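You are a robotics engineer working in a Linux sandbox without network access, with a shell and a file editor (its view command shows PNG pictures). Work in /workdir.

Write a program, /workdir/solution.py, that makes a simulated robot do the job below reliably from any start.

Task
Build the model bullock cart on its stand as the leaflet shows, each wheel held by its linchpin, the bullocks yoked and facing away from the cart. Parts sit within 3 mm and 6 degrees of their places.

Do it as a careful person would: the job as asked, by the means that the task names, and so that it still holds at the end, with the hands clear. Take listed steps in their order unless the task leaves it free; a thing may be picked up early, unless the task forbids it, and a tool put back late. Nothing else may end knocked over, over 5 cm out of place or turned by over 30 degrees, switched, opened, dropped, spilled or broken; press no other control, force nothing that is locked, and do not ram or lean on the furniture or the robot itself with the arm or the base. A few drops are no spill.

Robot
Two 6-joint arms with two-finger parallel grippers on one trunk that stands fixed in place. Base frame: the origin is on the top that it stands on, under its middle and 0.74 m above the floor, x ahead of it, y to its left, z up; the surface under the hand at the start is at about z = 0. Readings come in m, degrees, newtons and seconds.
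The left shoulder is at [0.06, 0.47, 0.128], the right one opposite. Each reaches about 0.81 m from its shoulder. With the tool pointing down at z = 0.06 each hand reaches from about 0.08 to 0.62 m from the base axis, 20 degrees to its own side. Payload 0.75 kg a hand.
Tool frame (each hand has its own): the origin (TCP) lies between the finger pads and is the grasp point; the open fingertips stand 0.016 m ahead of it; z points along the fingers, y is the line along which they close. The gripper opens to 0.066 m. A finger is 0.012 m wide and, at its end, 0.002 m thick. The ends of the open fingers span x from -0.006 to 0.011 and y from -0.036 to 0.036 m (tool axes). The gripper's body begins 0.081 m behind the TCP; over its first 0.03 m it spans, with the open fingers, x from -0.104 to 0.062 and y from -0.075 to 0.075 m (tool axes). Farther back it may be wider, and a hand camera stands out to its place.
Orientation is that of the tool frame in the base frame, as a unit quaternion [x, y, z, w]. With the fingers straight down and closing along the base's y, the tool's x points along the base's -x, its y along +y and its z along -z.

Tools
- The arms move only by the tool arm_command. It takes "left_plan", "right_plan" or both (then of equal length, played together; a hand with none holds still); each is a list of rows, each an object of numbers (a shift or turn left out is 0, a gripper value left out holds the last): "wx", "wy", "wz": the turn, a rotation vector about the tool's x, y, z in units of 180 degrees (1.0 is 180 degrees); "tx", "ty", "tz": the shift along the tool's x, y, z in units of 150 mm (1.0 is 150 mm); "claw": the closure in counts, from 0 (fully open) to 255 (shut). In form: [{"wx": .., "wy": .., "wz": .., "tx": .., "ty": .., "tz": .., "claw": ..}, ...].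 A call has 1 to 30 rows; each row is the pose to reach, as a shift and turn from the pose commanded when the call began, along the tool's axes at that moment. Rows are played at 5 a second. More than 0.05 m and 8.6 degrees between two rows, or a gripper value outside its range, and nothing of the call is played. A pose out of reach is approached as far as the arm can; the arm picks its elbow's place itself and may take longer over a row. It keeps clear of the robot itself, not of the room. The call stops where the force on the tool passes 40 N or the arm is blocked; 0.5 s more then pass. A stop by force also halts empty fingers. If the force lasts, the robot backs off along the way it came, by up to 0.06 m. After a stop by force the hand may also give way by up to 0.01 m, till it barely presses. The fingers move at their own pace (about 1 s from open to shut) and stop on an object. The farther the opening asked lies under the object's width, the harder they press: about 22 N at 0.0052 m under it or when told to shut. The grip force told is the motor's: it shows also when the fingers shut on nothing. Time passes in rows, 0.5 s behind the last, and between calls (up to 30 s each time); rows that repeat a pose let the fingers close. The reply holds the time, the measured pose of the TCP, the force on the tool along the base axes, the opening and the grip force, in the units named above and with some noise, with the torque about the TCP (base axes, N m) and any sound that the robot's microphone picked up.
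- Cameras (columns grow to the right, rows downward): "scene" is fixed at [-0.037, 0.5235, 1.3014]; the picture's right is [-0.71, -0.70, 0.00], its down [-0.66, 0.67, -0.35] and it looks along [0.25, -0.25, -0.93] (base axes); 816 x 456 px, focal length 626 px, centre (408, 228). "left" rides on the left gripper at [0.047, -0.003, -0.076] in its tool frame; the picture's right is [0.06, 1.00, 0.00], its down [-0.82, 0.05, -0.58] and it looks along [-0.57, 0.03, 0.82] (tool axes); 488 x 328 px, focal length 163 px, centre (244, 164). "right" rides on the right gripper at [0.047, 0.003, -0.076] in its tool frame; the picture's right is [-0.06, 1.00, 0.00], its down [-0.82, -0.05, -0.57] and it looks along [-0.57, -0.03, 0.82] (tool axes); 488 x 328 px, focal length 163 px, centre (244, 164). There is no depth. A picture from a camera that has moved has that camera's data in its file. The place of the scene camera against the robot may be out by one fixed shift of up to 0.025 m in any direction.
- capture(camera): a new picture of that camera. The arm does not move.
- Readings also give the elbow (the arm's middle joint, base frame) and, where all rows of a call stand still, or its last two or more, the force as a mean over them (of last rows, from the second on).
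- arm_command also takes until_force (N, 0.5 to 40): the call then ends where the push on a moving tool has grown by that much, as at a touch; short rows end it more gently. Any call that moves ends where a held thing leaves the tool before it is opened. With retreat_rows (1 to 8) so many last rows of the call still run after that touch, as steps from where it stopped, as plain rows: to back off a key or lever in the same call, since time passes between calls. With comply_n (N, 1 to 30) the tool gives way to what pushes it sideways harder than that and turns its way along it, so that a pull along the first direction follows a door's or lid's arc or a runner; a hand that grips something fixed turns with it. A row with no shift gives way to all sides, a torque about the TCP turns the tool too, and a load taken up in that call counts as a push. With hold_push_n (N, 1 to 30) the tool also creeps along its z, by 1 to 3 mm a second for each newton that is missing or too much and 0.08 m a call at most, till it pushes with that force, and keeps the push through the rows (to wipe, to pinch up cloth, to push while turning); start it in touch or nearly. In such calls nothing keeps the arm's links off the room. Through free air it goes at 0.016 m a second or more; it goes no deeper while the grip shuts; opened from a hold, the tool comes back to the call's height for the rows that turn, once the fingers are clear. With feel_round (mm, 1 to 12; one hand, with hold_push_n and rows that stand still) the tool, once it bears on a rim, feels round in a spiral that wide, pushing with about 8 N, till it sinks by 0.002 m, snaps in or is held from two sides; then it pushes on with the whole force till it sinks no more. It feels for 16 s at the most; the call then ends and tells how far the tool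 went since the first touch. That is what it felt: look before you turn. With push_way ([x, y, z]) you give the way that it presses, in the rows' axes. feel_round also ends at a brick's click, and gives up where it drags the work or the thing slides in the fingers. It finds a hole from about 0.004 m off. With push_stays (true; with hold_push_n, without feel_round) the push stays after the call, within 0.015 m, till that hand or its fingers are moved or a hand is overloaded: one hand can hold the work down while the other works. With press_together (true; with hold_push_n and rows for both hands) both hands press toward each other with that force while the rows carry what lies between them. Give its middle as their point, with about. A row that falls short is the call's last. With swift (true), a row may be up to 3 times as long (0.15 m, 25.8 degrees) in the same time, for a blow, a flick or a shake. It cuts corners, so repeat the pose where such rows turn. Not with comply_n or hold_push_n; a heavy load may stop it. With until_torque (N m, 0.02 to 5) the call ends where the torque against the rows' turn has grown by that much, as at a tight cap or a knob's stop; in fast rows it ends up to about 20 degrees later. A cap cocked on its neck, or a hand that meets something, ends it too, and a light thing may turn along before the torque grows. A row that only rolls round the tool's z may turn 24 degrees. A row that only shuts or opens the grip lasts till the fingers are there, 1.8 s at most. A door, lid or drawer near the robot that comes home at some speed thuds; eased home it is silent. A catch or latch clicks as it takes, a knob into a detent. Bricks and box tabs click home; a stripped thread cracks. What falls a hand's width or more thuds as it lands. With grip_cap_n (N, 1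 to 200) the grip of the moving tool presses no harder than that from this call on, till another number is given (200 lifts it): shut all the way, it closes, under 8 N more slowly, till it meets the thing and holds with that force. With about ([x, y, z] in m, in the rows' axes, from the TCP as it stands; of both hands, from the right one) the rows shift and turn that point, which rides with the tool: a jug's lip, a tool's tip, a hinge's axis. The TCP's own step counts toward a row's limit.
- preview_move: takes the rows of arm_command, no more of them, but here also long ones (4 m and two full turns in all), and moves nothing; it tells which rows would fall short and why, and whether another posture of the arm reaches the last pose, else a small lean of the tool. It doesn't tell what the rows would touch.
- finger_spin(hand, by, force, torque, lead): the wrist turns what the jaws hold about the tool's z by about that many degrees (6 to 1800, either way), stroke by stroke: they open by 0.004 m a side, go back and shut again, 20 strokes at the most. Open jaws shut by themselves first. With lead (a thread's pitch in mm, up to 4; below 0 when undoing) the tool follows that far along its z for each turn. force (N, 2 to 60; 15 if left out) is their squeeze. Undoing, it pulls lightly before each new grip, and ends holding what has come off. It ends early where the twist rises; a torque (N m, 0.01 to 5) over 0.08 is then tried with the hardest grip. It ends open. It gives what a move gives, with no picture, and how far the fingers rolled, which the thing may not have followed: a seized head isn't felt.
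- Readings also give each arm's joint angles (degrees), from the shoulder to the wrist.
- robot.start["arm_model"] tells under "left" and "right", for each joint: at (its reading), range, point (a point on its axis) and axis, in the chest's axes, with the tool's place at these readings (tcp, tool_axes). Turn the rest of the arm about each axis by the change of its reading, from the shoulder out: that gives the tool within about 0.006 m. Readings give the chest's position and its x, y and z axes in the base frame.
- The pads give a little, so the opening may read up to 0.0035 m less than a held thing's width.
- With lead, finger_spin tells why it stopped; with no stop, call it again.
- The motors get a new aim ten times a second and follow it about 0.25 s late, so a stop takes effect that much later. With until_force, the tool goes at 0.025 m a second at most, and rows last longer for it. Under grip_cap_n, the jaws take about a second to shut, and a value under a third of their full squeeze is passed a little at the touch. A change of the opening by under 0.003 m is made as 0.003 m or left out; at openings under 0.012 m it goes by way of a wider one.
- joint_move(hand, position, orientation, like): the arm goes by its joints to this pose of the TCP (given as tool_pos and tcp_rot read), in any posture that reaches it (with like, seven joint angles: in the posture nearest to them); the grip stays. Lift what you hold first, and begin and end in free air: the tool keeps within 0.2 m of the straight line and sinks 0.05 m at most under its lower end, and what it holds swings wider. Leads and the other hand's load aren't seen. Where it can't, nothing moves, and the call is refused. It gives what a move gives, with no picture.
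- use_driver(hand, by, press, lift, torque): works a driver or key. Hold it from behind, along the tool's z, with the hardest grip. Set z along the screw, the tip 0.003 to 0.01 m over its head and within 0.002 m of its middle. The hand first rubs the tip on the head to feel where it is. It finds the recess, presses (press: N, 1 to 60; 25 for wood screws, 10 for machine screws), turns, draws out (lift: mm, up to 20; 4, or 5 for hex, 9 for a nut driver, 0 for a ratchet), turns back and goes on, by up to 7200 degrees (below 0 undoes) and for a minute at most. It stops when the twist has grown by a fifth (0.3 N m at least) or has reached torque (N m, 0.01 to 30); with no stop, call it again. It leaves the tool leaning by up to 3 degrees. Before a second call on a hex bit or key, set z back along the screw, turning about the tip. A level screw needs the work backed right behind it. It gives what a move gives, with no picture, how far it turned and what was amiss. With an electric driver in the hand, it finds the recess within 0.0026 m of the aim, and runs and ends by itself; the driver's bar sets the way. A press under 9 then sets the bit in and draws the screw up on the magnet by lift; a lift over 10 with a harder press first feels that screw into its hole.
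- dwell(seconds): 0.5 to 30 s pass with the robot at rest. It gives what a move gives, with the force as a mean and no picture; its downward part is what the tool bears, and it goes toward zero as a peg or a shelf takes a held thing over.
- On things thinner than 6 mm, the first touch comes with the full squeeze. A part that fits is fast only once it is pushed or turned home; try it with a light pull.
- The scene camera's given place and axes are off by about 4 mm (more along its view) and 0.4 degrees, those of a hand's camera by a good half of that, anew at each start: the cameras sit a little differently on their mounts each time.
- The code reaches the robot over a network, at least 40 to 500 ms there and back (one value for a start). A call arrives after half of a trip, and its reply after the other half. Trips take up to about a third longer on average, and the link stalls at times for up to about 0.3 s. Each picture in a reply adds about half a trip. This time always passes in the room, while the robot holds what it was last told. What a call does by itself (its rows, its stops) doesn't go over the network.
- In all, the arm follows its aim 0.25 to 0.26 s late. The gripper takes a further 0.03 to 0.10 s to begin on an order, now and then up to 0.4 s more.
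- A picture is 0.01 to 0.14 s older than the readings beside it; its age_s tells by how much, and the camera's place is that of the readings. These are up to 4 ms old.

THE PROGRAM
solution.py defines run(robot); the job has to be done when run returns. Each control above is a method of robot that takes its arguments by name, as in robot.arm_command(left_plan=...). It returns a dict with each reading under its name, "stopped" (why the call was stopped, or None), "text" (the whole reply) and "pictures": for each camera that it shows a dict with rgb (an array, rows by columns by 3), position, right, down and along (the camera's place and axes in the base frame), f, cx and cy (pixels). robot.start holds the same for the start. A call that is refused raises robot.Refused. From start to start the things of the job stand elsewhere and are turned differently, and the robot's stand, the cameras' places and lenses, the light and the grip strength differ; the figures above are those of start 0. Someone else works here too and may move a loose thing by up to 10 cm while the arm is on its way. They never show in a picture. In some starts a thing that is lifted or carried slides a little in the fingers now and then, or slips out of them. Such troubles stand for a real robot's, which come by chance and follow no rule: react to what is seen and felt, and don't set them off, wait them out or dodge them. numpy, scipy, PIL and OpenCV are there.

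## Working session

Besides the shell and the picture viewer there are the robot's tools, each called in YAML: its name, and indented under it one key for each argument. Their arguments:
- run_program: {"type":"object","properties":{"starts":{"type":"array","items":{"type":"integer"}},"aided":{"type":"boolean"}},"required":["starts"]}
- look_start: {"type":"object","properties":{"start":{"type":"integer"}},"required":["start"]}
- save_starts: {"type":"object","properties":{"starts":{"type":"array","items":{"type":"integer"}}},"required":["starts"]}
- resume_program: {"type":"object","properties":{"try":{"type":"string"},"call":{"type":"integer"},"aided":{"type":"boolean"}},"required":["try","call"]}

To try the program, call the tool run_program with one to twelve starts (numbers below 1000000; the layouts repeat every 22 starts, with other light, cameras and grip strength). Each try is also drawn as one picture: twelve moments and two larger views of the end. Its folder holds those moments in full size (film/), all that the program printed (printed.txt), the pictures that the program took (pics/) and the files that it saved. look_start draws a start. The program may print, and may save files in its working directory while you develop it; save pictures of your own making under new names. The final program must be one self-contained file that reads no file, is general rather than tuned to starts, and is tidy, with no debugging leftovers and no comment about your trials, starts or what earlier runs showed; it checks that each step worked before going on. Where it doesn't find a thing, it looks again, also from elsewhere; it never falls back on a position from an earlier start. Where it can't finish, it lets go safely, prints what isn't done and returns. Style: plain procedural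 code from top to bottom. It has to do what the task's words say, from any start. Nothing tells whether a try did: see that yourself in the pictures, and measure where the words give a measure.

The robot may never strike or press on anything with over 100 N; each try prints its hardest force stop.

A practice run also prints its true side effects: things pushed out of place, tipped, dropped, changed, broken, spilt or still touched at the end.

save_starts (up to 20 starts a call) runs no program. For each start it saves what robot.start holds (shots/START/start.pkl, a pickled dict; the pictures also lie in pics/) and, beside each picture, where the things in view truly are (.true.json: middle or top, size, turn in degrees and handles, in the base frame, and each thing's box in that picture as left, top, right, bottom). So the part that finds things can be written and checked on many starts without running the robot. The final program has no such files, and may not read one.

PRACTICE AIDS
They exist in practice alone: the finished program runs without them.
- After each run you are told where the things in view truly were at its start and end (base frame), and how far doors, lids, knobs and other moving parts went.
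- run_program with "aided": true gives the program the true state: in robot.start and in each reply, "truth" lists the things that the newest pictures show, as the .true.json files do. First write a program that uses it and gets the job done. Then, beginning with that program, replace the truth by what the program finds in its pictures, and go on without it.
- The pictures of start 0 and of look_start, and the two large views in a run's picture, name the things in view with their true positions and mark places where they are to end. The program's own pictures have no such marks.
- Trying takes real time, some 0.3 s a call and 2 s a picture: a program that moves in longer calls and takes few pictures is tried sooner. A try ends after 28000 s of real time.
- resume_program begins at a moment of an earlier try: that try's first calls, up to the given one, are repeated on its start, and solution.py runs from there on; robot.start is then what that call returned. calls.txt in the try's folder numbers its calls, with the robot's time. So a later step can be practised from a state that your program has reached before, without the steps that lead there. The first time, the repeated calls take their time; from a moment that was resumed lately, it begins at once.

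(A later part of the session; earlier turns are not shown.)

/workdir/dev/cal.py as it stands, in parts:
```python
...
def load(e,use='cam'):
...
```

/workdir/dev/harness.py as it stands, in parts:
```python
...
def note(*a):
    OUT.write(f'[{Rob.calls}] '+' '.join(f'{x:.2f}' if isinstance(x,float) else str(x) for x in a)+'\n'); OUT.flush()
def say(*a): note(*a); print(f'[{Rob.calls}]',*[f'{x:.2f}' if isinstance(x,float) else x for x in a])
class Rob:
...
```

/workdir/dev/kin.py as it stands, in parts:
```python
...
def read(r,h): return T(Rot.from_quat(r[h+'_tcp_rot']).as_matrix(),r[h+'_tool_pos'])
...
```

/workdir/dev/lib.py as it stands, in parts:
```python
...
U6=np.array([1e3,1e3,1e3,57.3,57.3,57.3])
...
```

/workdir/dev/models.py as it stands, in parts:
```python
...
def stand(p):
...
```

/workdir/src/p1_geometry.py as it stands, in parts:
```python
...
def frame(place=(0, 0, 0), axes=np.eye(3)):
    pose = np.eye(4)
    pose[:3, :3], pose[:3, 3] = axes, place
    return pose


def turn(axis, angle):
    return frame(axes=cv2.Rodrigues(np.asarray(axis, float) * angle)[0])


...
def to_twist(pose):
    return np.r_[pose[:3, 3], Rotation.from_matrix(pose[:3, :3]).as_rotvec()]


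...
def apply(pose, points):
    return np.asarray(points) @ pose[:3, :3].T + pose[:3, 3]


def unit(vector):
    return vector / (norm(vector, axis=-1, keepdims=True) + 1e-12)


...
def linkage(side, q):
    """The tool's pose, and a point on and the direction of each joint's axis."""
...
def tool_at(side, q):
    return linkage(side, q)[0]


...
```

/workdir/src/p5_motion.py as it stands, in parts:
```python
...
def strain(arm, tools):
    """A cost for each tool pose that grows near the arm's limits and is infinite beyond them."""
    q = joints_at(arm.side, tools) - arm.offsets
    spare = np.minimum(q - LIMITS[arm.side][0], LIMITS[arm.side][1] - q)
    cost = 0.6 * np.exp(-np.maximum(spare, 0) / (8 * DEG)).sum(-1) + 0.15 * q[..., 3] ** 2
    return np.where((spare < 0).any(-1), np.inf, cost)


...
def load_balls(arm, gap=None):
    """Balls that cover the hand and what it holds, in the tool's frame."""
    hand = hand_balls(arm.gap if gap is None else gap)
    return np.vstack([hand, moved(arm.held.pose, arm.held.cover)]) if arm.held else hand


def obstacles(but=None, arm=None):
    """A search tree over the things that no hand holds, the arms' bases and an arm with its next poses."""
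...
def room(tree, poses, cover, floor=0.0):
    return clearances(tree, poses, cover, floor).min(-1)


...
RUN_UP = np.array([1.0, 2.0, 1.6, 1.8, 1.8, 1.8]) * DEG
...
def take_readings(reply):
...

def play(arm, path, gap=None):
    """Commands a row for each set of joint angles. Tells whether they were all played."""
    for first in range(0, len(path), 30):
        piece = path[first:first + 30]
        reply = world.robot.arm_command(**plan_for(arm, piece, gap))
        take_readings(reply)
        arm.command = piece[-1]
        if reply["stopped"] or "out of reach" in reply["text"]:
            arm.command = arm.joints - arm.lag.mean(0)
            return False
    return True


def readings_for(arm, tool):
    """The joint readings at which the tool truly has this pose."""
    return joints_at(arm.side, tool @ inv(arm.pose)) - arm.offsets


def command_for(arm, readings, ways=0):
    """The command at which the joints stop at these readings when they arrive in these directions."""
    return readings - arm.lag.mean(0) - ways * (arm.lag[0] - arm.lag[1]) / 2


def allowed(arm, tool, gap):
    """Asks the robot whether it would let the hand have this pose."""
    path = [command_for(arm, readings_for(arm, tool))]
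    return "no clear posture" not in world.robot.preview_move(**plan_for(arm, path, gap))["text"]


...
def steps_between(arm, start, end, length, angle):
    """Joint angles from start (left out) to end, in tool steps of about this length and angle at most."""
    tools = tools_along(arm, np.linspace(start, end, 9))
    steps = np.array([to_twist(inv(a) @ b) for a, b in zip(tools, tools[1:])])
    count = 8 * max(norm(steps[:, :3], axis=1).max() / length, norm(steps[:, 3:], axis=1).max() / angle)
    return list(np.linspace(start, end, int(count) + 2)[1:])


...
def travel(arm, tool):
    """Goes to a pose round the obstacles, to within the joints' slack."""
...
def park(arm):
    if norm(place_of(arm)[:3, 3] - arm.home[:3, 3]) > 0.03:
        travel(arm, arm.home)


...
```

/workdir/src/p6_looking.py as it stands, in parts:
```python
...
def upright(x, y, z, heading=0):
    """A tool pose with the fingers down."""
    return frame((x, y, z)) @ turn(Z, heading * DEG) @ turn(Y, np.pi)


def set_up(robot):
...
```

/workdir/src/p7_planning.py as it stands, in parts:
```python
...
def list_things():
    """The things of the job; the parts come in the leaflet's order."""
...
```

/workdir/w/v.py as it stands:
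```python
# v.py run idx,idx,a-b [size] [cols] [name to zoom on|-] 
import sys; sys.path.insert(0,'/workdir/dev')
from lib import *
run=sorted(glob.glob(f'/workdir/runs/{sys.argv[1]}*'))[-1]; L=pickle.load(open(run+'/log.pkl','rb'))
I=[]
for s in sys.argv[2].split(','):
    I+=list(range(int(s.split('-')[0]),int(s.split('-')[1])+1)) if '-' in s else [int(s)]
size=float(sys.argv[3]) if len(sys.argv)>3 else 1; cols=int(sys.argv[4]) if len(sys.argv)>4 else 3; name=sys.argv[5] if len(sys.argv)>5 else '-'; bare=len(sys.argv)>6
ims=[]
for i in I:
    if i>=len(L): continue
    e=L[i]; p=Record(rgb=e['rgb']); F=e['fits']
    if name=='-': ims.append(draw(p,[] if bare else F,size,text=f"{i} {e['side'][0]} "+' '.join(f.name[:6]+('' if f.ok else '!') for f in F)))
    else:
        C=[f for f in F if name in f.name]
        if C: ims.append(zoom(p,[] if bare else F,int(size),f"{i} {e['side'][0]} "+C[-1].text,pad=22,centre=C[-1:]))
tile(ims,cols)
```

```bash
cd /workdir; grep -n "" runs/014_start0/notes.txt | head -130; python3 w/v.py 014 17-34 1 4
```

```text
1:[1]  pic0 l left n173 s0.94 c1.00 x4 
2:[12]  pic5 l left n157 s0.97 c0.99 x0 
3:[13] left [-1.97  0.62 -0.7   4.47  0.17  0.64] [-2.86  1.23 -1.4  -0.13 -0.22 -0.01]
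4:[14]  pic6 r right n191 s0.93 c0.98 x1 
5:[23]  pic10 r right n160 s0.98 c0.62 x0 
6:[24] right [-0.34 -0.31  0.42  1.03  0.35  0.78] [ 0.74 -1.27  1.13 -0.12  0.02  0.2 ]
7:[24] CHECKPOINT 24 calibrated
8:[26]  pic11 l left wheel n195 s0.94 c0.44 x1 
9:[27] plan left wheel left 0 24 0.34 0.37 0.37 0
10:[31]  pic12 l left wheel n166 s0.88 c0.54 x1 
11:[32] settle 0 1.56 [-0.06 -0.1   0.19  0.33  0.07 -0.11] [ 1.  1.  1.  1. -1.  0.]
12:[33] settle 1 0.94 [-0.18 -0.14  0.1   0.1  -0.29 -0.37] [ 0.  1.  1.  1. -1.  0.]
13:[34]  pic13 l left wheel n177 s0.88 c0.63 x0 
14:[35] settle 0 0.98 [ 0.05  0.22 -0.35 -0.08  0.26 -0.14] [ 1.  1.  1.  1. -1.  0.]
15:[36] settle 1 0.60 [-0.08  0.    0.13  0.04 -0.23 -0.3 ] [ 1.  1.  1.  1. -1.  0.]
16:[37]  pic14 l left wheel n209 s0.97 c0.66 x1 
17:[37] at grip [ 0.02 -0.12  0.68 -0.08 -0.16 -0.21]
18:[38] gap 7.40 8.00
19:[40]  pic15 l left wheel n186 s0.96 c0.65 x0 
20:[40] lifted [ 0.07  0.04  1.16 -0.02 -0.46 -0.13] 7.40
21:[40] CHECKPOINT 40 left wheel
22:[40] seat left 0.03
23:[42]  pic16 l right board n82 s0.46 c0.71 x0 REJECT
24:[42]  pic16 l left wheel n192 s0.87 c0.70 x1 
25:[43] CHECKPOINT 43 standoff
26:[44]  pic17 l left wheel n194 s0.87 c0.67 x0 
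27:[45]  pic18 r left wheel n186 s0.98 c0.82 x5 
28:[45] aim 1.73 [52.33  1.43  0.67]
29:[46] settle 0 6.38 [-0.06  0.65  0.16 -0.2  -0.31 -0.02] [ 1. -1.  1.  1. -1.  1.]
30:[47] settle 1 0.84 [ 0.06  0.36 -0.58 -0.17  0.89 -0.24] [ 1. -1.  1.  1. -1.  1.]
31:[48]  pic19 l left wheel n196 s0.92 c0.68 x0 
32:[49]  pic20 r left wheel n181 s0.98 c0.85 x3 
33:[49] aim 0.68 [38.05  0.63  0.42]
34:[51]  pic21 l left wheel n187 s0.90 c0.59 x8 
35:[52]  pic22 r left wheel n189 s0.95 c0.88 x2 
36:[52] entered 25.32 1.23 4.29 hand [  0.53 -22.42  -2.5    4.29  -0.79   0.03]
37:[54]  pic23 l stand n108 s0.23 c0.82 x1 REJECT
38:[54]  pic23 l left board n92 s0.49 c0.39 x0 REJECT
39:[54]  pic23 l left wheel n109 s0.64 c0.50 x4 
40:[55]  pic24 r left wheel n130 s0.56 c0.85 x1 
41:[55] entered 16.08 0.68 2.70 hand [  2.8  -14.48  -1.07   2.36  -3.72   0.87]
42:[57]  pic25 l stand n106 s0.22 c0.82 x2 REJECT
43:[57]  pic25 l left board n83 s0.44 c0.54 x0 REJECT
44:[57]  pic25 l left wheel n129 s0.74 c0.54 x3 
45:[58]  pic26 r left wheel n183 s0.96 c0.92 x2 
46:[58] entered 13.63 0.40 3.91 hand [  1.56 -11.53  -1.16   3.    -3.09   2.08]
47:[61]  pic27 l stand n149 s0.33 c0.77 x3 REJECT
48:[61]  pic27 l left wheel n124 s0.61 c0.30 x8 
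49:[62]  pic28 r left wheel n135 s0.71 c0.81 x6 
50:[62] aim 8.03 [5.96 6.25 2.99]
51:[63] settle 0 3.44 [-0.05  0.37 -0.27  0.28 -0.6   1.29] [ 1. -1.  1.  1. -1.  1.]
52:[64] settle 1 4.36 [-0.35  0.21  0.13 -0.25  0.    0.13] [ 1. -1.  1.  1. -1.  1.]
53:[65] settle 2 3.45 [-0.1   0.06  0.41 -0.19 -0.04 -0.32] [ 1. -1.  1.  1. -1.  1.]
54:[66] settle 3 2.30 [ 0.17  0.01  0.46 -0.17 -0.2  -0.39] [ 1. -1.  1.  1. -1.  1.]
55:[67] settle 4 2.01 [ 0.12  0.11  0.23 -0.18 -0.08 -0.56] [ 1. -1.  1.  0. -1.  1.]
56:[68]  pic29 l stand n110 s0.22 c0.76 x2 REJECT
57:[68]  pic29 l stand n123 s0.28 c0.76 x3 REJECT
58:[68]  pic29 l stand n147 s0.26 c0.85 x6 REJECT
59:[68]  pic29 l left wheel n124 s0.68 c0.43 x1 
60:[69]  pic30 r stand n97 s0.33 c0.68 x0 REJECT
61:[69]  pic30 r stand n114 s0.44 c0.67 x10 REJECT
62:[69]  pic30 r left wheel n50 s0.28 c0.61 x1 REJECT
63:[69]  pic30 r left wheel n161 s0.95 c0.82 x4 
64:[69] aim 4.25 [11.08  2.03  2.24]
65:[70] settle 0 1.29 [ 0.01 -0.03  0.16  0.22 -0.29  0.04] [ 1. -1.  1.  1. -1.  1.]
66:[71] settle 1 0.81 [ 0.06  0.08 -0.   -0.12  0.25 -0.07] [ 1. -1.  1.  1. -1.  1.]
67:[72] settle 2 0.87 [ 0.02 -0.01  0.13 -0.14  0.02 -0.21] [ 1. -1.  1.  1. -1.  1.]
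68:[73]  pic31 l stand n98 s0.21 c0.77 x0 REJECT
69:[73]  pic31 l stand n101 s0.22 c0.76 x1 REJECT
70:[73]  pic31 l stand n124 s0.35 c0.74 x5 REJECT
71:[73]  pic31 l left wheel n128 s0.70 c0.45 x3 
72:[74]  pic32 r left wheel n103 s0.98 c0.95 x20 
73:[74] aim 3.35 [4.99 0.69 4.58]
74:[75] settle 0 3.15 [ 0.34  0.3  -0.45  0.04  0.14 -0.13] [ 1. -1.  1.  1. -1.  1.]
75:[76] settle 1 2.20 [-0.19 -0.14  0.49 -0.07 -0.3   0.1 ] [ 1. -1.  1.  1. -1.  1.]
76:[77] settle 2 1.88 [-0.16 -0.09  0.37 -0.   -0.17 -0.12] [ 1. -1.  1.  1. -1.  1.]
77:[78] settle 3 1.18 [-0.05 -0.09  0.35 -0.01 -0.15 -0.23] [ 1. -1.  1.  1. -1.  1.]
78:[79] settle 4 1.13 [-0.01  0.29 -0.34 -0.15  0.34  0.06] [ 1. -1.  1.  1. -1.  1.]
79:[80] settle 5 1.06 [-0.05  0.05  0.1   0.09  0.07 -0.03] [ 1. -1.  1.  1. -1.  1.]
80:[81]  pic33 l stand n81 s0.18 c0.75 x1 REJECT
81:[81]  pic33 l stand n102 s0.23 c0.74 x1 REJECT
82:[81]  pic33 l stand n111 s0.24 c0.71 x1 REJECT
83:[81]  pic33 l left board n68 s0.50 c0.72 x0 REJECT
84:[81]  pic33 l left wheel n99 s0.69 c0.46 x2 
85:[82]  pic34 r left wheel not in view
86:[82]  pic34 r left wheel not in view
87:[82]  pic34 r left wheel not in view
88:[82] aim 1.28 [38.2   1.12  0.55]
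89:[83] settle 0 0.97 [-0.05  0.27 -0.37 -0.14  0.31 -0.05] [ 1. -1.  1.  1. -1.  1.]
90:[84] settle 1 0.71 [ 0.06 -0.22  0.5   0.14 -0.3  -0.04] [ 1. -1.  1.  1. -1.  1.]
91:[85]  pic35 l stand n102 s0.25 c0.75 x1 REJECT
92:[85]  pic35 l stand n103 s0.25 c0.73 x1 REJECT
93:[85]  pic35 l stand n125 s0.29 c0.73 x0 REJECT
94:[85]  pic35 l left wheel n114 s0.77 c0.47 x4 
95:[86]  pic36 r left wheel not in view
96:[86]  pic36 r left wheel not in view
97:[86]  pic36 r left wheel not in view
98:[86] aim 1.07 [37.46  1.06  0.26]
99:[88]  pic37 l stand n107 s0.21 c0.75 x2 REJECT
100:[88]  pic37 l stand n127 s0.34 c0.75 x3 REJECT
101:[88]  pic37 l left board n77 s0.50 c0.75 x0 REJECT
102:[88]  pic37 l left wheel n129 s0.95 c0.46 x1 
103:[89]  pic38 r left wheel not in view
104:[89]  pic38 r left wheel not in view
105:[89]  pic38 r left wheel not in view
106:[89] entered -0.07 12.03 1.64 hand [-10.4    0.22  -2.91   0.26  -1.94  -1.76]
107:[93]  pic39 l left wheel n101 s0.88 c0.44 x3 
108:[94]  pic40 r stand n143 s0.45 c0.85 x0 REJECT
109:[94]  pic40 r stand n152 s0.46 c0.85 x0 REJECT
110:[94]  pic40 r left wheel n103 s0.42 c0.20 x0 REJECT
111:[94]  pic40 r left wheel n94 s0.37 c0.21 x0 REJECT
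112:[94]  pic40 r left wheel n91 s0.37 c0.71 x6 REJECT
113:[94] released [ 0.29 13.36  1.06]
114:[94] CHECKPOINT 94 left wheel
115:[96]  pic41 l left wheel n94 s0.49 c0.13 x0 REJECT
116:[96]  pic41 l left wheel n115 s0.50 c0.15 x5 REJECT
117:[96]  pic41 l left wheel n112 s0.65 c0.68 x7 
118:[97] plan left wheel left 1 24 0.47 0.64 0.64 0
119:[102]  pic42 l left wheel n62 s0.50 c0.43 x0 REJECT
120:[102]  pic42 l left wheel n115 s0.55 c0.38 x4 
121:[103] settle 0 5.82 [ 0.18 -0.95 -0.22 -0.    0.74 -0.35] [ 1.  1.  1. -1. -1.  1.]
122:[104] settle 1 0.47 [-0.07 -0.28  0.32  0.17 -0.39 -0.07] [ 1.  1.  1. -1. -1.  1.]
123:[105]  pic43 l right board n63 s0.36 c0.40 x0 REJECT
124:[105]  pic43 l left wheel n67 s0.59 c0.44 x0 
125:[106] settle 0 0.41 [ 0.04 -0.29  0.59 -0.28 -0.64  0.15] [ 1.  1.  1. -1. -1.  1.]
126:[107]  pic44 l left wheel n129 s0.66 c0.66 x0 
127:[107] at grip [ 1.08 -0.12  0.58 -0.46 -2.43 -0.04]
128:[108] gap 7.20 8.00
129:[110]  pic45 l stand n110 s0.25 c0.88 x10 REJECT
130:[110]  pic45 l stand n172 s0.43 c1.00 x2 REJECT
```

View /workdir/w/a.png

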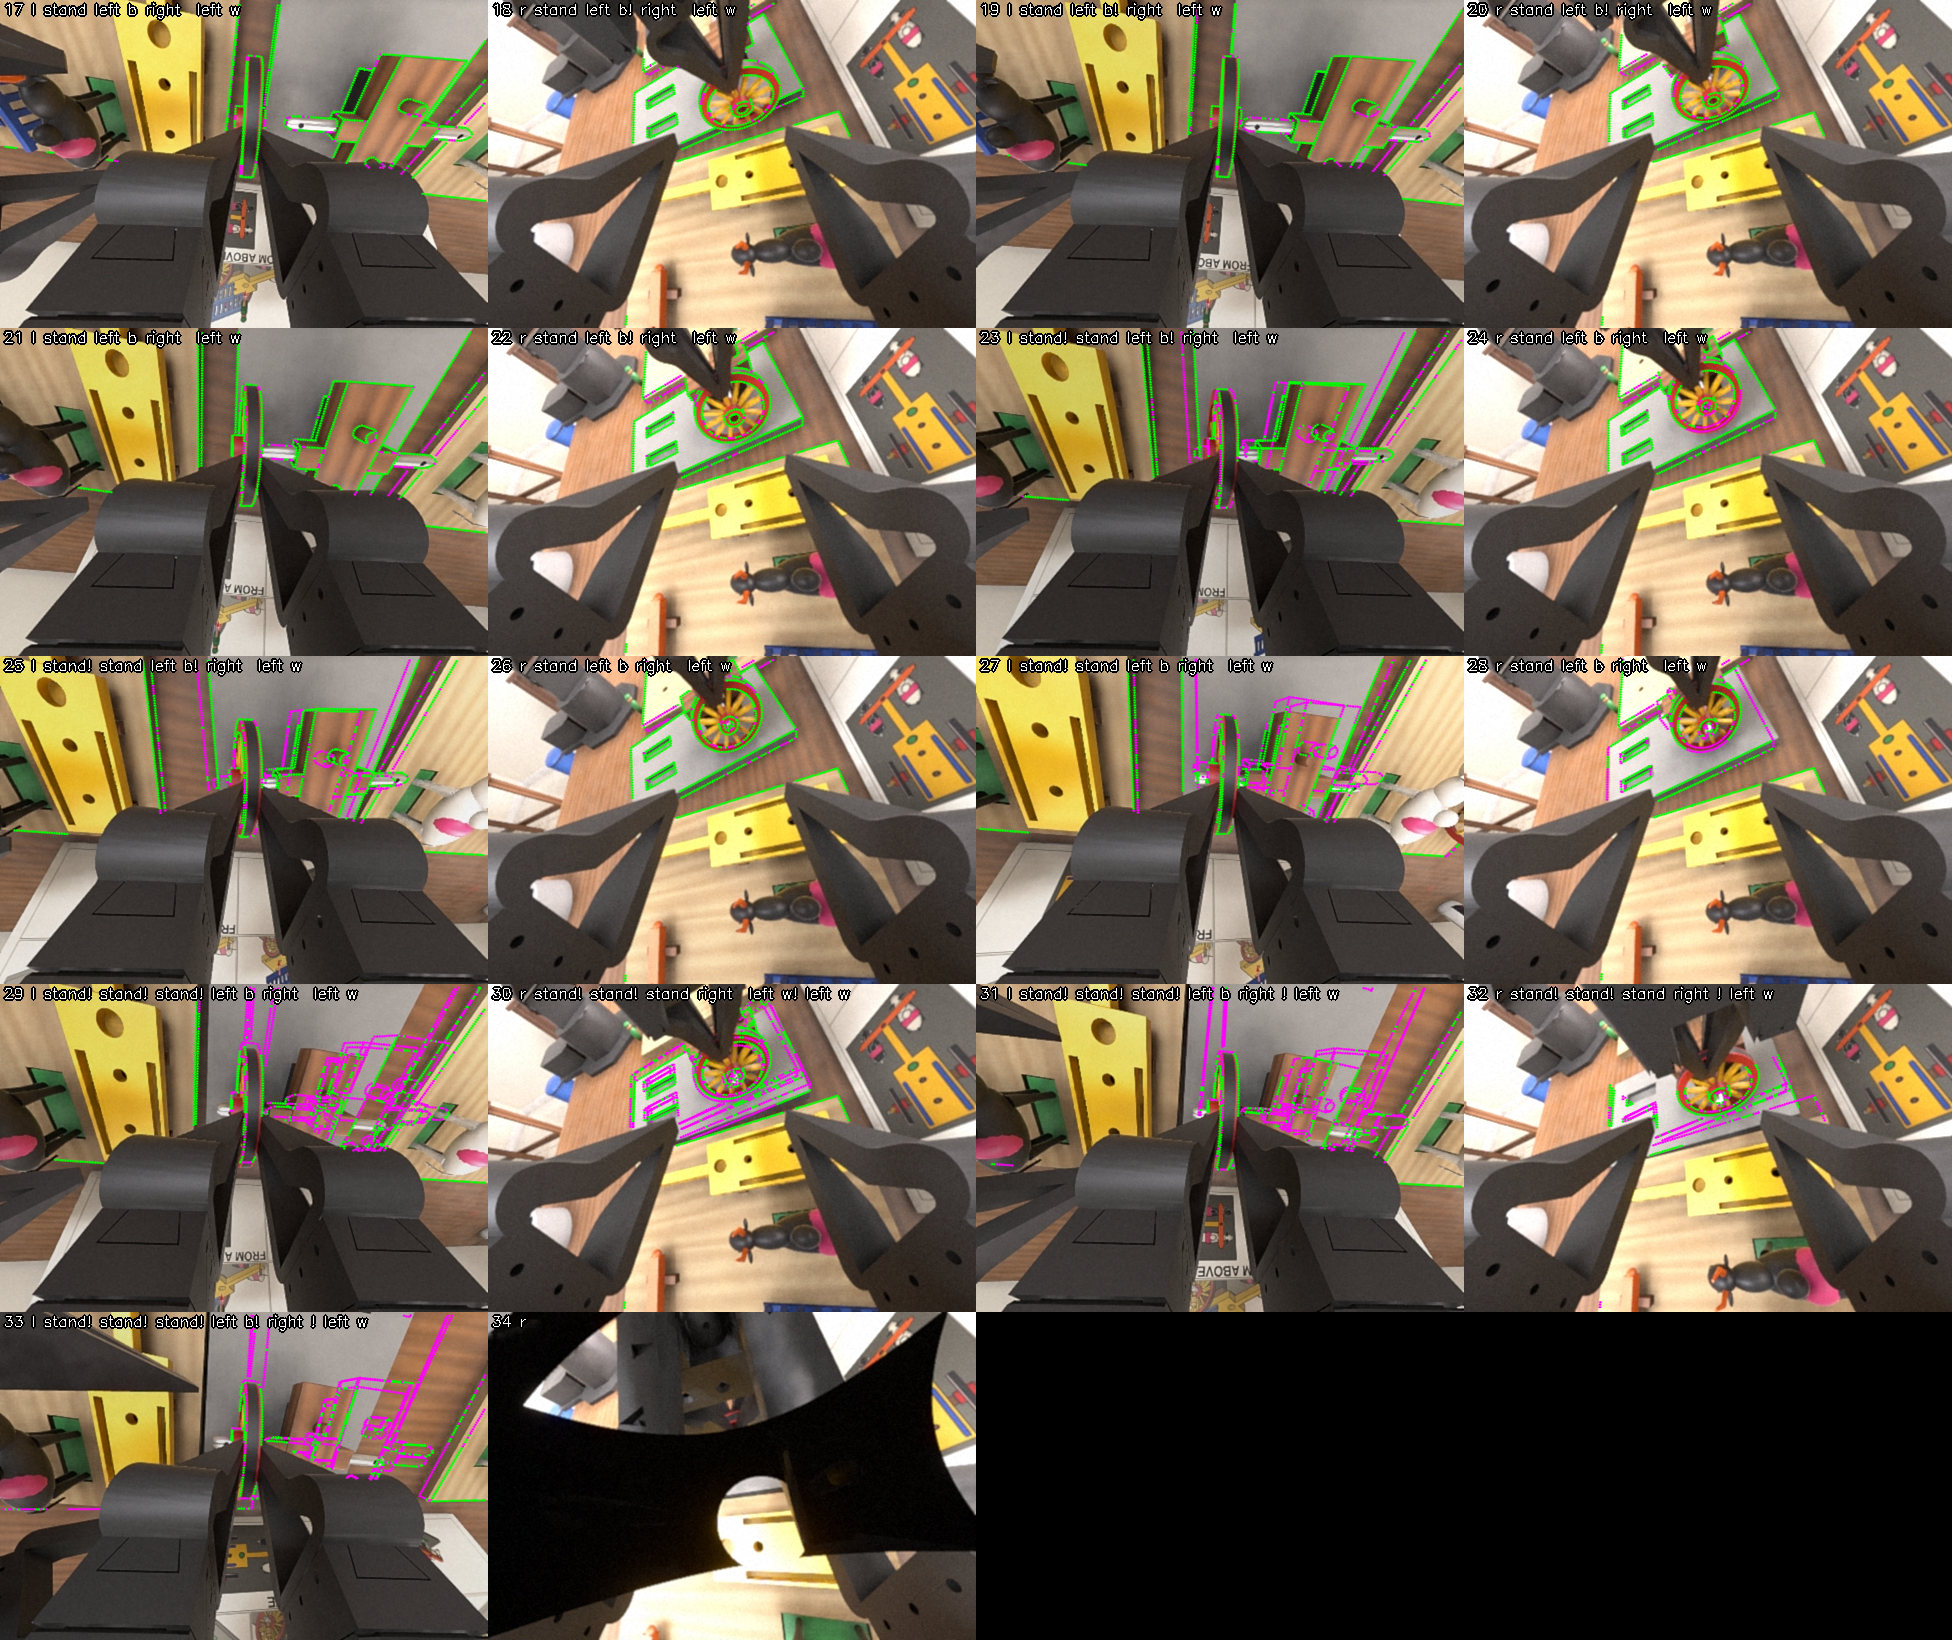

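```bash
cd /workdir; cat > w/q1.py <<'E'
import sys; sys.path.insert(0,'/workdir/dev')
from lib import *
L=pickle.load(open(sorted(glob.glob(f'/workdir/runs/{sys.argv[1]}*'))[-1]+'/log.pkl','rb'))
a,b=int(sys.argv[2]),int(sys.argv[3]); side=sys.argv[4]; name=sys.argv[5]
ref=None
for i in range(a,b+1):
    S=L[i]['state']['bodies']; A=S[side]; T=tool_at(side,A['joints']+A['offsets'])
    if ref is None: ref=T; p0=S[name]['pose']; s0=S['stand']['pose']
    print(i,L[i]['call'],L[i]['side'][0],'q-cmd',(A['joints']-A['command'])/DEG,'hand',to_twist(inv(ref)@T)*U6,'inhand',to_twist(S[name]['pose']@inv(p0))*U6,'stand',(to_twist(inv(s0)@S['stand']['pose'])*U6)[[0,1,5]],'gap %.1f'%(A['gap']*1e3))
print(A['joints']/DEG); print(A['lag']/DEG)
E
python3 w/q1.py 014 19 30 left "left wheel"; sed -n 44,62p runs/014_start0/calls.txt | cut -c1-250
```

```text
19 48 l q-cmd [-0.16  2.66 -0.31 -0.09  0.81 -0.38] hand [ 0.  0.  0.  0.  0. -0.] inhand [0. 0. 0. 0. 0. 0.] stand [ 0.  0. -0.] gap 7.4
20 49 r q-cmd [-0.16  2.66 -0.31 -0.09  0.81 -0.38] hand [-0.03 -0.04  0.    0.   -0.    0.  ] inhand [-0.06 -0.01 -0.08 -0.03  0.09  0.04] stand [-0.03 -0.01 -0.01] gap 7.4
21 51 l q-cmd [-0.19  2.45 -0.07 -0.12  0.4  -0.38] hand [-0.02 15.33 -0.64  0.47 -0.92  0.16] inhand [-0.34  0.   -0.15  0.02  0.41  0.04] stand [-0.18 -0.15  0.02] gap 7.4
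22 52 r q-cmd [-0.19  2.45 -0.07 -0.12  0.4  -0.38] hand [-0.03 15.35 -0.63  0.48 -0.92  0.16] inhand [-0.32  0.37 -0.97  4.17 -0.01  0.23] stand [-0.28 -0.11  0.02] gap 7.4
23 54 l q-cmd [-0.81  2.14  0.38 -0.34 -1.18 -0.44] hand [ 2.2  32.49 -0.13 -2.89 -0.71  0.52] inhand [-0.25  0.37 -0.77  4.15 -0.42  0.24] stand [-0.45 -0.22  0.02] gap 7.2
24 55 r q-cmd [-0.81  2.14  0.38 -0.34 -1.18 -0.44] hand [ 2.2  32.52 -0.11 -2.89 -0.71  0.53] inhand [-0.2   1.31 -0.85  5.6  -3.5  -1.05] stand [ 1.08 -8.17  1.84] gap 7.2
25 57 l q-cmd [-0.39  0.88  1.01  0.07 -0.65 -0.29] hand [ 0.38 46.07  0.24 -4.85  2.71 -0.26] inhand [-0.29  1.32 -0.23  5.68 -3.48 -0.99] stand [ 1.2  -8.18  1.79] gap 7.2
26 58 r q-cmd [-0.39  0.88  1.01  0.07 -0.65 -0.29] hand [ 0.36 46.08  0.21 -4.85  2.7  -0.27] inhand [ 0.02  1.68 -0.04  8.32 -5.79 -1.08] stand [  2.85 -16.88   3.61] gap 7.2
27 61 l q-cmd [ 1.19  0.52  1.85  0.45 -0.2   0.68] hand [-6.67 38.75  1.22 -7.92  5.54 -3.03] inhand [ 0.13  1.66 -0.2   8.5  -6.07 -0.89] stand [  2.75 -16.97   3.65] gap 7.4
28 62 r q-cmd [ 1.19  0.52  1.85  0.45 -0.2   0.68] hand [-6.64 38.82  1.16 -7.93  5.52 -3.05] inhand [ 0.21  1.36  0.26  7.47 -2.43  0.82] stand [ 3.49 -8.13  0.7 ] gap 7.4
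29 68 l q-cmd [-0.31  3.15  0.29 -0.14 -0.31  0.26] hand [ 1.97  8.11  2.5  -6.23  1.99 -1.54] inhand [ 0.21  1.28 -0.22  6.53 -2.23  0.52] stand [ 3.48 -8.06  0.73] gap 6.0
30 69 r q-cmd [-0.31  3.15  0.29 -0.14 -0.31  0.26] hand [ 1.97  8.12  2.51 -6.24  2.   -1.54] inhand [ 0.18  1.18 -0.16  6.23 -2.35  0.42] stand [ 3.49 -8.06  0.74] gap 6.0
[-43.74  31.21 -19.62  -3.52  84.98 -51.74]
[[-0.4   1.41  0.12 -0.12 -0.52  0.67]
 [-0.09  3.06  0.85  0.17 -0.25  0.69]]
44 69.4 s capture
45 69.9 s capture
46 73.0 s arm_command
47 76.0 s arm_command
48 76.3 s capture
49 76.8 s capture
50 79.5 s arm_command
51 79.8 s capture
52 80.3 s capture
53 83.6 s arm_command
54 83.9 s capture
55 84.4 s capture
56 87.2 s arm_command
57 87.5 s capture
58 88.0 s capture
59 90.5 s arm_command
60 92.9 s arm_command
61 93.1 s capture
62 93.7 s capture
```

```bash
cd /workdir
python3 - <<'E'
import re
p='/workdir/src/p5_motion.py'; s=open(p).read()
s=s.replace('''def readings_for(arm, tool):''','''def renew_command(arm):
    """Commands the arm anew, in absolute terms, to about where it is."""
    arm.command = command_for(arm, arm.joints)
    tool = tool_at(arm.side, arm.command)
    take_readings(world.robot.joint_move(hand=arm.side, position=tool[:3, 3].tolist(),
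                                         orientation=Rotation.from_matrix(tool[:3, :3]).as_quat().tolist()))


def readings_for(arm, tool):''')
open(p,'w').write(s)
E
cat > solution.py <<'E'
import sys; sys.path.insert(0,'/workdir/dev')
from harness import *
def run(robot):
    robot=Rob(robot); set_up(robot); list_things(); D=[]
    rng=np.random.default_rng(int(abs(robot.start['left_tool_pos'][0])*1e4))
    for a in world.arms: renew_command(a); note(a.side,(a.joints-a.command)/DEG)
    for a,s in zip(world.arms,SIDES):
        park(a.other); n=0
        while n<30:
            T=frame(rng.uniform((.17,-.03,.16),(.42,.62,.22))*(1,s,1))@turn(unit(rng.normal(size=3)*(1,1,0)),rng.uniform(0,60)*DEG)@upright(0,0,0,rng.uniform(-180,180))
            if strain(a,T)>1.2 or room(obstacles(arm=a.other),T,load_balls(a),.13)<.015 or not allowed(a,T,.066): continue
            try: travel(a,T)
            except Setback as e: say(e); renew_command(a); continue
            n+=1; c=a.command.copy(); D.append((a.side,c,a.joints.copy(),0*c))
            w=rng.choice([-1,1],6)
            for ww in(w,-w):
                if play(a,[c-ww*RUN_UP*k for k in(1.3,1.3,.8,.4,0,0)]): D.append((a.side,c,a.joints.copy(),ww))
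                else: renew_command(a); break
    pickle.dump(D,open('D.pkl','wb'))
E
```

```text
(no output)
```

run_program:
  starts: [0,1]
  aided: true

```text
start 0: the program crashed; ended at 39 s after 17 calls; force stops 0; side effects: none; picture: runs/015_start0/film.png
truly, at the start (base frame, m): cart stand middle [0.328, 0.199, 0.04], turned -86.0 degrees; cart wheel middle [0.405, 0.525, 0.044], turned 0.0 degrees; brass linchpin middle [0.191, 0.578, 0.006], turned 168.0 degrees; cart side rail middle [0.416, -0.087, 0.026], turned -91.0 degrees; cart wheel middle [0.405, 0.45, 0.044], turned 0.0 degrees; brass linchpin middle [0.265, 0.47, 0.023], turned -90.0 degrees; cart side rail middle [0.415, -0.142, 0.026], turned -91.0 degrees; white toy bullock middle [0.394, 0.37, 0.047], turned -90.0 degrees; black toy bullock middle [0.417, -0.027, 0.047], turned -91.0 degrees; cart bed middle [0.354, 0.04, 0.035], turned -91.0 degrees; cart yoke middle [0.266, -0.088, 0.027], turned -91.0 degrees; cart body board middle [0.347, -0.04, 0.011], turned -91.0 degrees; cart leaflet middle [0.607, 0.179, 0.133], turned -91.0 degrees; green cloth middle [0.388, -0.278, 0.024], its own corners [[0.387, -0.268, 0.001], [0.304, -0.326, 0.002], [0.439, -0.246, 0.033], [0.515, -0.295, 0.001]], 17% lying open; cart wheel board middle [0.345, 0.45, 0.007], turned -90.0 degrees; yellow plug middle [0.259, -0.392, 0.02], turned -90.0 degrees
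truly, at the end (base frame, m): cart stand middle [0.328, 0.199, 0.04], turned -86.0 degrees; cart wheel middle [0.405, 0.525, 0.044], turned 0.0 degrees; brass linchpin middle [0.191, 0.578, 0.006], turned 168.0 degrees; cart side rail middle [0.416, -0.087, 0.026], turned -91.0 degrees; cart wheel middle [0.405, 0.45, 0.044], turned 0.0 degrees; brass linchpin middle [0.265, 0.47, 0.023], turned -90.0 degrees; cart side rail middle [0.415, -0.142, 0.026], turned -91.0 degrees; white toy bullock middle [0.394, 0.37, 0.047], turned -90.0 degrees; black toy bullock middle [0.417, -0.027, 0.047], turned -91.0 degrees; cart bed middle [0.354, 0.04, 0.035], turned -91.0 degrees; cart yoke middle [0.266, -0.088, 0.027], turned -91.0 degrees; green peg doll middle [0.183, 0.403, 0.021], turned -133.0 degrees; yellow plug middle [0.259, -0.434, 0.02], turned -90.0 degrees; yellow plug middle [0.259, -0.392, 0.02], turned -90.0 degrees; green plug middle [0.259, -0.476, 0.02], turned -90.0 degrees; cart body board middle [0.347, -0.04, 0.011], turned -91.0 degrees
Traceback (most recent call last):
  File "solution.py", line 17, in run
    if play(a,[c-ww*RUN_UP*k for k in(1.3,1.3,.8,.4,0,0)]): D.append((a.side,c,a.joints.copy(),ww))
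       ~~~~^^^^^^^^^^^^^^^^^^^^^^^^^^^^^^^^^^^^^^^^^^^^^^^
  File "/workdir/src/p5_motion.py", line 98, in play
    reply = world.robot.arm_command(**plan_for(arm, piece, gap))
  File "/workdir/dev/harness.py", line 20, in f
    r=getattr(s.r,n)(**kw); Rob.calls+=1; s.keep(r)
Refused: row 1 steps farther than a row can; nothing moved

start 1: the program crashed; ended at 307 s after 148 calls; force stops 0; side effects: none; picture: runs/015_start1/film.png
truly, at the start (base frame, m): cart stand middle [0.306, 0.19, 0.04], turned -95.0 degrees; cart wheel middle [0.405, 0.525, 0.044], turned 0.0 degrees; brass linchpin middle [0.215, 0.528, 0.023], turned -164.0 degrees; cart side rail middle [0.396, -0.107, 0.026], turned -94.0 degrees; cart wheel middle [0.405, 0.45, 0.044], turned 0.0 degrees; brass linchpin middle [0.194, 0.403, 0.006], turned -180.0 degrees; cart side rail middle [0.392, -0.162, 0.026], turned -94.0 degrees; white toy bullock middle [0.394, 0.37, 0.047], turned -90.0 degrees; black toy bullock middle [0.399, -0.047, 0.047], turned -94.0 degrees; cart bed middle [0.339, 0.022, 0.035], turned -94.0 degrees; cart yoke middle [0.246, -0.102, 0.027], turned -94.0 degrees; green peg doll middle [0.219, 0.594, 0.021], turned -124.0 degrees; cart body board middle [0.329, -0.057, 0.011], turned -94.0 degrees; green cloth middle [0.388, -0.278, 0.024], its own corners [[0.388, -0.267, 0.001], [0.304, -0.326, 0.002], [0.439, -0.246, 0.033], [0.515, -0.295, 0.001]], 17% lying open; cart leaflet middle [0.603, 0.222, 0.133], turned -92.0 degrees; cart wheel board middle [0.345, 0.45, 0.007], turned -90.0 degrees
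truly, at the end (base frame, m): cart stand middle [0.306, 0.19, 0.04], turned -95.0 degrees; cart wheel middle [0.405, 0.525, 0.044], turned 0.0 degrees; brass linchpin middle [0.215, 0.528, 0.023], turned -164.0 degrees; cart side rail middle [0.396, -0.107, 0.026], turned -94.0 degrees; cart wheel middle [0.405, 0.45, 0.044], turned 0.0 degrees; brass linchpin middle [0.194, 0.403, 0.006], turned -180.0 degrees; cart side rail middle [0.392, -0.162, 0.026], turned -94.0 degrees; white toy bullock middle [0.394, 0.37, 0.047], turned -90.0 degrees; black toy bullock middle [0.399, -0.047, 0.047], turned -94.0 degrees; cart bed middle [0.339, 0.022, 0.035], turned -94.0 degrees; cart yoke middle [0.246, -0.102, 0.027], turned -94.0 degrees; green peg doll middle [0.219, 0.594, 0.021], turned -124.0 degrees; cart wheel board middle [0.345, 0.45, 0.007], turned -90.0 degrees; green cloth middle [0.388, -0.278, 0.024], its own corners [[0.388, -0.267, 0.001], [0.304, -0.326, 0.002], [0.439, -0.246, 0.033], [0.515, -0.295, 0.001]], 17% lying open; cart body board middle [0.329, -0.057, 0.011], turned -94.0 degrees; yellow plug middle [0.259, -0.392, 0.02], turned -90.0 degrees
Traceback (most recent call last):
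  File "solution.py", line 17, in run
    if play(a,[c-ww*RUN_UP*k for k in(1.3,1.3,.8,.4,0,0)]): D.append((a.side,c,a.joints.copy(),ww))
       ~~~~^^^^^^^^^^^^^^^^^^^^^^^^^^^^^^^^^^^^^^^^^^^^^^^
  File "/workdir/src/p5_motion.py", line 98, in play
    reply = world.robot.arm_command(**plan_for(arm, piece, gap))
  File "/workdir/dev/harness.py", line 20, in f
    r=getattr(s.r,n)(**kw); Rob.calls+=1; s.keep(r)
Refused: row 1 steps farther than a row can; nothing moved
```

```bash
cd /workdir; python3 - <<'E'
p='/workdir/src/p5_motion.py'; s=open(p).read()
s=s.replace('''def play(arm, path, gap=None):
    """Commands a row for each set of joint angles. Tells whether they were all played."""
''','''def play(arm, corners, gap=None):
    """Commands a row, or more for a long step, for each set of joint angles. Tells whether all were played."""
    path = [q for a, b in zip([arm.command, *corners], corners) for q in steps_between(arm, a, b, 0.04, 7.7 * DEG)]
''')
open(p,'w').write(s)
E
```

```text
(no output)
```

run_program:
  starts: [0,1]
  aided: true

```text
start 0: the program ran to its end; ended at 549 s after 252 calls; force stops 0; side effects: none; picture: runs/016_start0/film.png
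truly, at the start (base frame, m): cart stand middle [0.328, 0.199, 0.04], turned -86.0 degrees; cart wheel middle [0.405, 0.525, 0.044], turned 0.0 degrees; brass linchpin middle [0.191, 0.578, 0.006], turned 168.0 degrees; cart side rail middle [0.416, -0.087, 0.026], turned -91.0 degrees; cart wheel middle [0.405, 0.45, 0.044], turned 0.0 degrees; brass linchpin middle [0.265, 0.47, 0.023], turned -90.0 degrees; cart side rail middle [0.415, -0.142, 0.026], turned -91.0 degrees; white toy bullock middle [0.394, 0.37, 0.047], turned -90.0 degrees; black toy bullock middle [0.417, -0.027, 0.047], turned -91.0 degrees; cart bed middle [0.354, 0.04, 0.035], turned -91.0 degrees; cart yoke middle [0.266, -0.088, 0.027], turned -91.0 degrees; cart body board middle [0.347, -0.04, 0.011], turned -91.0 degrees; cart leaflet middle [0.607, 0.179, 0.133], turned -91.0 degrees; green cloth middle [0.388, -0.278, 0.024], its own corners [[0.387, -0.268, 0.001], [0.304, -0.326, 0.002], [0.439, -0.246, 0.033], [0.515, -0.295, 0.001]], 17% lying open; cart wheel board middle [0.345, 0.45, 0.007], turned -90.0 degrees; yellow plug middle [0.259, -0.392, 0.02], turned -90.0 degrees
truly, at the end (base frame, m): cart stand middle [0.328, 0.199, 0.04], turned -86.0 degrees; cart wheel middle [0.405, 0.525, 0.044], turned 0.0 degrees; brass linchpin middle [0.191, 0.578, 0.006], turned 168.0 degrees; cart side rail middle [0.416, -0.087, 0.026], turned -91.0 degrees; cart wheel middle [0.405, 0.45, 0.044], turned 0.0 degrees; brass linchpin middle [0.265, 0.47, 0.023], turned -90.0 degrees; cart side rail middle [0.415, -0.142, 0.026], turned -91.0 degrees; white toy bullock middle [0.394, 0.37, 0.047], turned -90.0 degrees; black toy bullock middle [0.417, -0.027, 0.047], turned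 -91.0 degrees; cart bed middle [0.354, 0.04, 0.035], turned -91.0 degrees; cart yoke middle [0.266, -0.088, 0.027], turned -91.0 degrees; green peg doll middle [0.183, 0.403, 0.021], turned -133.0 degrees; cart wheel board middle [0.345, 0.45, 0.007], turned -90.0 degrees; cart body board middle [0.347, -0.04, 0.011], turned -91.0 degrees; green cloth middle [0.388, -0.278, 0.024], its own corners [[0.387, -0.268, 0.001], [0.304, -0.326, 0.002], [0.439, -0.246, 0.033], [0.515, -0.295, 0.001]], 17% lying open; white plug middle [0.259, 0.704, 0.02], turned -90.0 degrees

start 1: the program ran to its end; ended at 524 s after 256 calls; force stops 0; side effects: none; picture: runs/016_start1/film.png
truly, at the start (base frame, m): cart stand middle [0.306, 0.19, 0.04], turned -95.0 degrees; cart wheel middle [0.405, 0.525, 0.044], turned 0.0 degrees; brass linchpin middle [0.215, 0.528, 0.023], turned -164.0 degrees; cart side rail middle [0.396, -0.107, 0.026], turned -94.0 degrees; cart wheel middle [0.405, 0.45, 0.044], turned 0.0 degrees; brass linchpin middle [0.194, 0.403, 0.006], turned -180.0 degrees; cart side rail middle [0.392, -0.162, 0.026], turned -94.0 degrees; white toy bullock middle [0.394, 0.37, 0.047], turned -90.0 degrees; black toy bullock middle [0.399, -0.047, 0.047], turned -94.0 degrees; cart bed middle [0.339, 0.022, 0.035], turned -94.0 degrees; cart yoke middle [0.246, -0.102, 0.027], turned -94.0 degrees; green peg doll middle [0.219, 0.594, 0.021], turned -124.0 degrees; cart body board middle [0.329, -0.057, 0.011], turned -94.0 degrees; green cloth middle [0.388, -0.278, 0.024], its own corners [[0.388, -0.267, 0.001], [0.304, -0.326, 0.002], [0.439, -0.246, 0.033], [0.515, -0.295, 0.001]], 17% lying open; cart leaflet middle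 [0.603, 0.222, 0.133], turned -92.0 degrees; cart wheel board middle [0.345, 0.45, 0.007], turned -90.0 degrees
truly, at the end (base frame, m): cart stand middle [0.306, 0.19, 0.04], turned -95.0 degrees; cart wheel middle [0.405, 0.525, 0.044], turned 0.0 degrees; brass linchpin middle [0.215, 0.528, 0.023], turned -164.0 degrees; cart side rail middle [0.396, -0.107, 0.026], turned -94.0 degrees; cart wheel middle [0.405, 0.45, 0.044], turned 0.0 degrees; brass linchpin middle [0.194, 0.403, 0.006], turned -180.0 degrees; cart side rail middle [0.392, -0.162, 0.026], turned -94.0 degrees; white toy bullock middle [0.394, 0.37, 0.047], turned -90.0 degrees; black toy bullock middle [0.399, -0.047, 0.047], turned -94.0 degrees; cart bed middle [0.339, 0.022, 0.035], turned -94.0 degrees; cart yoke middle [0.246, -0.102, 0.027], turned -94.0 degrees; green peg doll middle [0.219, 0.594, 0.021], turned -124.0 degrees; yellow plug middle [0.259, -0.392, 0.02], turned -90.0 degrees; yellow plug middle [0.259, -0.434, 0.02], turned -90.0 degrees; cart wheel board middle [0.345, 0.45, 0.007], turned -90.0 degrees; green plug middle [0.259, -0.476, 0.02], turned -90.0 degrees
```

```bash
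cd /workdir; head -5 runs/016_start0/notes.txt; cat > w/q2.py <<'E'
import sys; sys.path.insert(0,'/workdir/dev')
from lib import *
def feats(side,q):
    tool,P,A=linkage(side,q); hand=tool[:3,3]-0.12*tool[:3,2]
    pts=[P[2],P[4],hand,apply(tool,[-.03,0,-.12])]
    F=np.zeros((6,len(pts)))
    for k,(p,j) in enumerate(zip(pts,(2,3,6,6))):
        F[:j,k]=(np.cross(p-P[:j],-Z)*A[:j]).sum(1)
    return F
for run in('016_start0','016_start1'):
    D=pickle.load(open(f'/workdir/runs/{run}/D.pkl','rb'))
    for side in('left','right'):
        d=[x for x in D if x[0]==side and abs(x[3]).sum()]
        F=np.array([feats(side,x[2]) for x in d]); E=np.array([(x[2]-x[1])/DEG for x in d]); W=np.array([x[3] for x in d])
        print(run,side,len(d))
        for j in range(6):
            A=np.c_[np.ones(len(d)),F[:,j,[0,1,2]],-W[:,j],-W[:,j]*abs(F[:,j,2])]
            c=np.linalg.lstsq(A,E[:,j],rcond=1e-3)[0]; A0=A[:,[0,4]]; c0=np.linalg.lstsq(A0,E[:,j],rcond=None)[0]
            print('  j',j+1,c,'res %.3f'%(E[:,j]-A@c).std(),'const',c0,'res %.3f'%(E[:,j]-A0@c0).std())
E
python3 w/q2.py
```

```text
[1] left [-0.    0.96  0.56 -0.09 -0.08 -0.01]
[2] right [-0.    1.03  0.45 -0.07  0.11 -0.01]
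016_start0 left 60
  j 1 [0.03 0.   0.   0.   0.13 0.  ] res 0.131 const [0.03 0.13] res 0.131
  j 2 [ 0.58  3.04 -2.41  2.47 -0.02  1.75] res 0.118 const [0.66 0.54] res 0.386
  j 3 [-0.23 -0.    1.25  0.92  0.18  0.62] res 0.143 const [0.41 0.36] res 0.146
  j 4 [-0.07  0.   -0.    4.92  0.14  1.57] res 0.172 const [-0.06  0.17] res 0.215
  j 5 [ 0.03 -0.   -0.    3.36  0.19  0.61] res 0.152 const [0.04 0.2 ] res 0.172
  j 6 [ 0.07  0.    0.   -0.    0.14  0.  ] res 0.211 const [0.07 0.14] res 0.211
016_start0 right 60
  j 1 [0.05 0.   0.   0.   0.1  0.  ] res 0.163 const [0.05 0.1 ] res 0.163
  j 2 [ 1.04  4.57 -2.41  0.82 -0.05  1.75] res 0.116 const [0.59 0.48] res 0.437
  j 3 [ 0.75  0.   -3.07  2.07  0.5  -0.26] res 0.158 const [0.45 0.42] res 0.165
  j 4 [ 0.02  0.   -0.    4.8   0.12  0.82] res 0.160 const [0.01 0.14] res 0.220
  j 5 [ 0.03 -0.   -0.    3.    0.22  0.68] res 0.148 const [0.01 0.23] res 0.160
  j 6 [0.05 0.   0.   0.   0.16 0.  ] res 0.205 const [0.05 0.16] res 0.205
016_start1 left 60
  j 1 [-0.07  0.    0.    0.    0.12  0.  ] res 0.259 const [-0.07  0.12] res 0.259
  j 2 [-1.1  -2.66  3.72  1.89  0.11  1.48] res 0.132 const [0.69 0.62] res 0.402
  j 3 [ 1.55  0.   -4.26  0.52  0.    1.36] res 0.260 const [0.44 0.39] res 0.265
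  j 4 [ 0.06 -0.    0.    5.82  0.15  1.76] res 0.184 const [0.08 0.18] res 0.236
  j 5 [ 0.01 -0.    0.    2.65  0.24 -2.2 ] res 0.180 const [-0.02  0.2 ] res 0.196
  j 6 [-0.06  0.    0.    0.    0.21  0.  ] res 0.289 const [-0.06  0.21] res 0.289
016_start1 right 60
  j 1 [-0.02  0.    0.    0.    0.15  0.  ] res 0.176 const [-0.02  0.15] res 0.176
  j 2 [0.26 1.79 0.   1.12 0.02 1.75] res 0.177 const [0.71 0.6 ] res 0.412
  j 3 [ 0.78 -0.   -2.5   1.21  0.52 -0.35] res 0.240 const [0.39 0.42] res 0.242
  j 4 [-0.01  0.    0.    5.99  0.12  1.34] res 0.193 const [-0.01  0.15] res 0.241
  j 5 [ 0.03  0.   -0.    1.98  0.1   3.18] res 0.191 const [0.01 0.17] res 0.206
  j 6 [0.02 0.   0.   0.   0.22 0.  ] res 0.280 const [0.02 0.22] res 0.280
```

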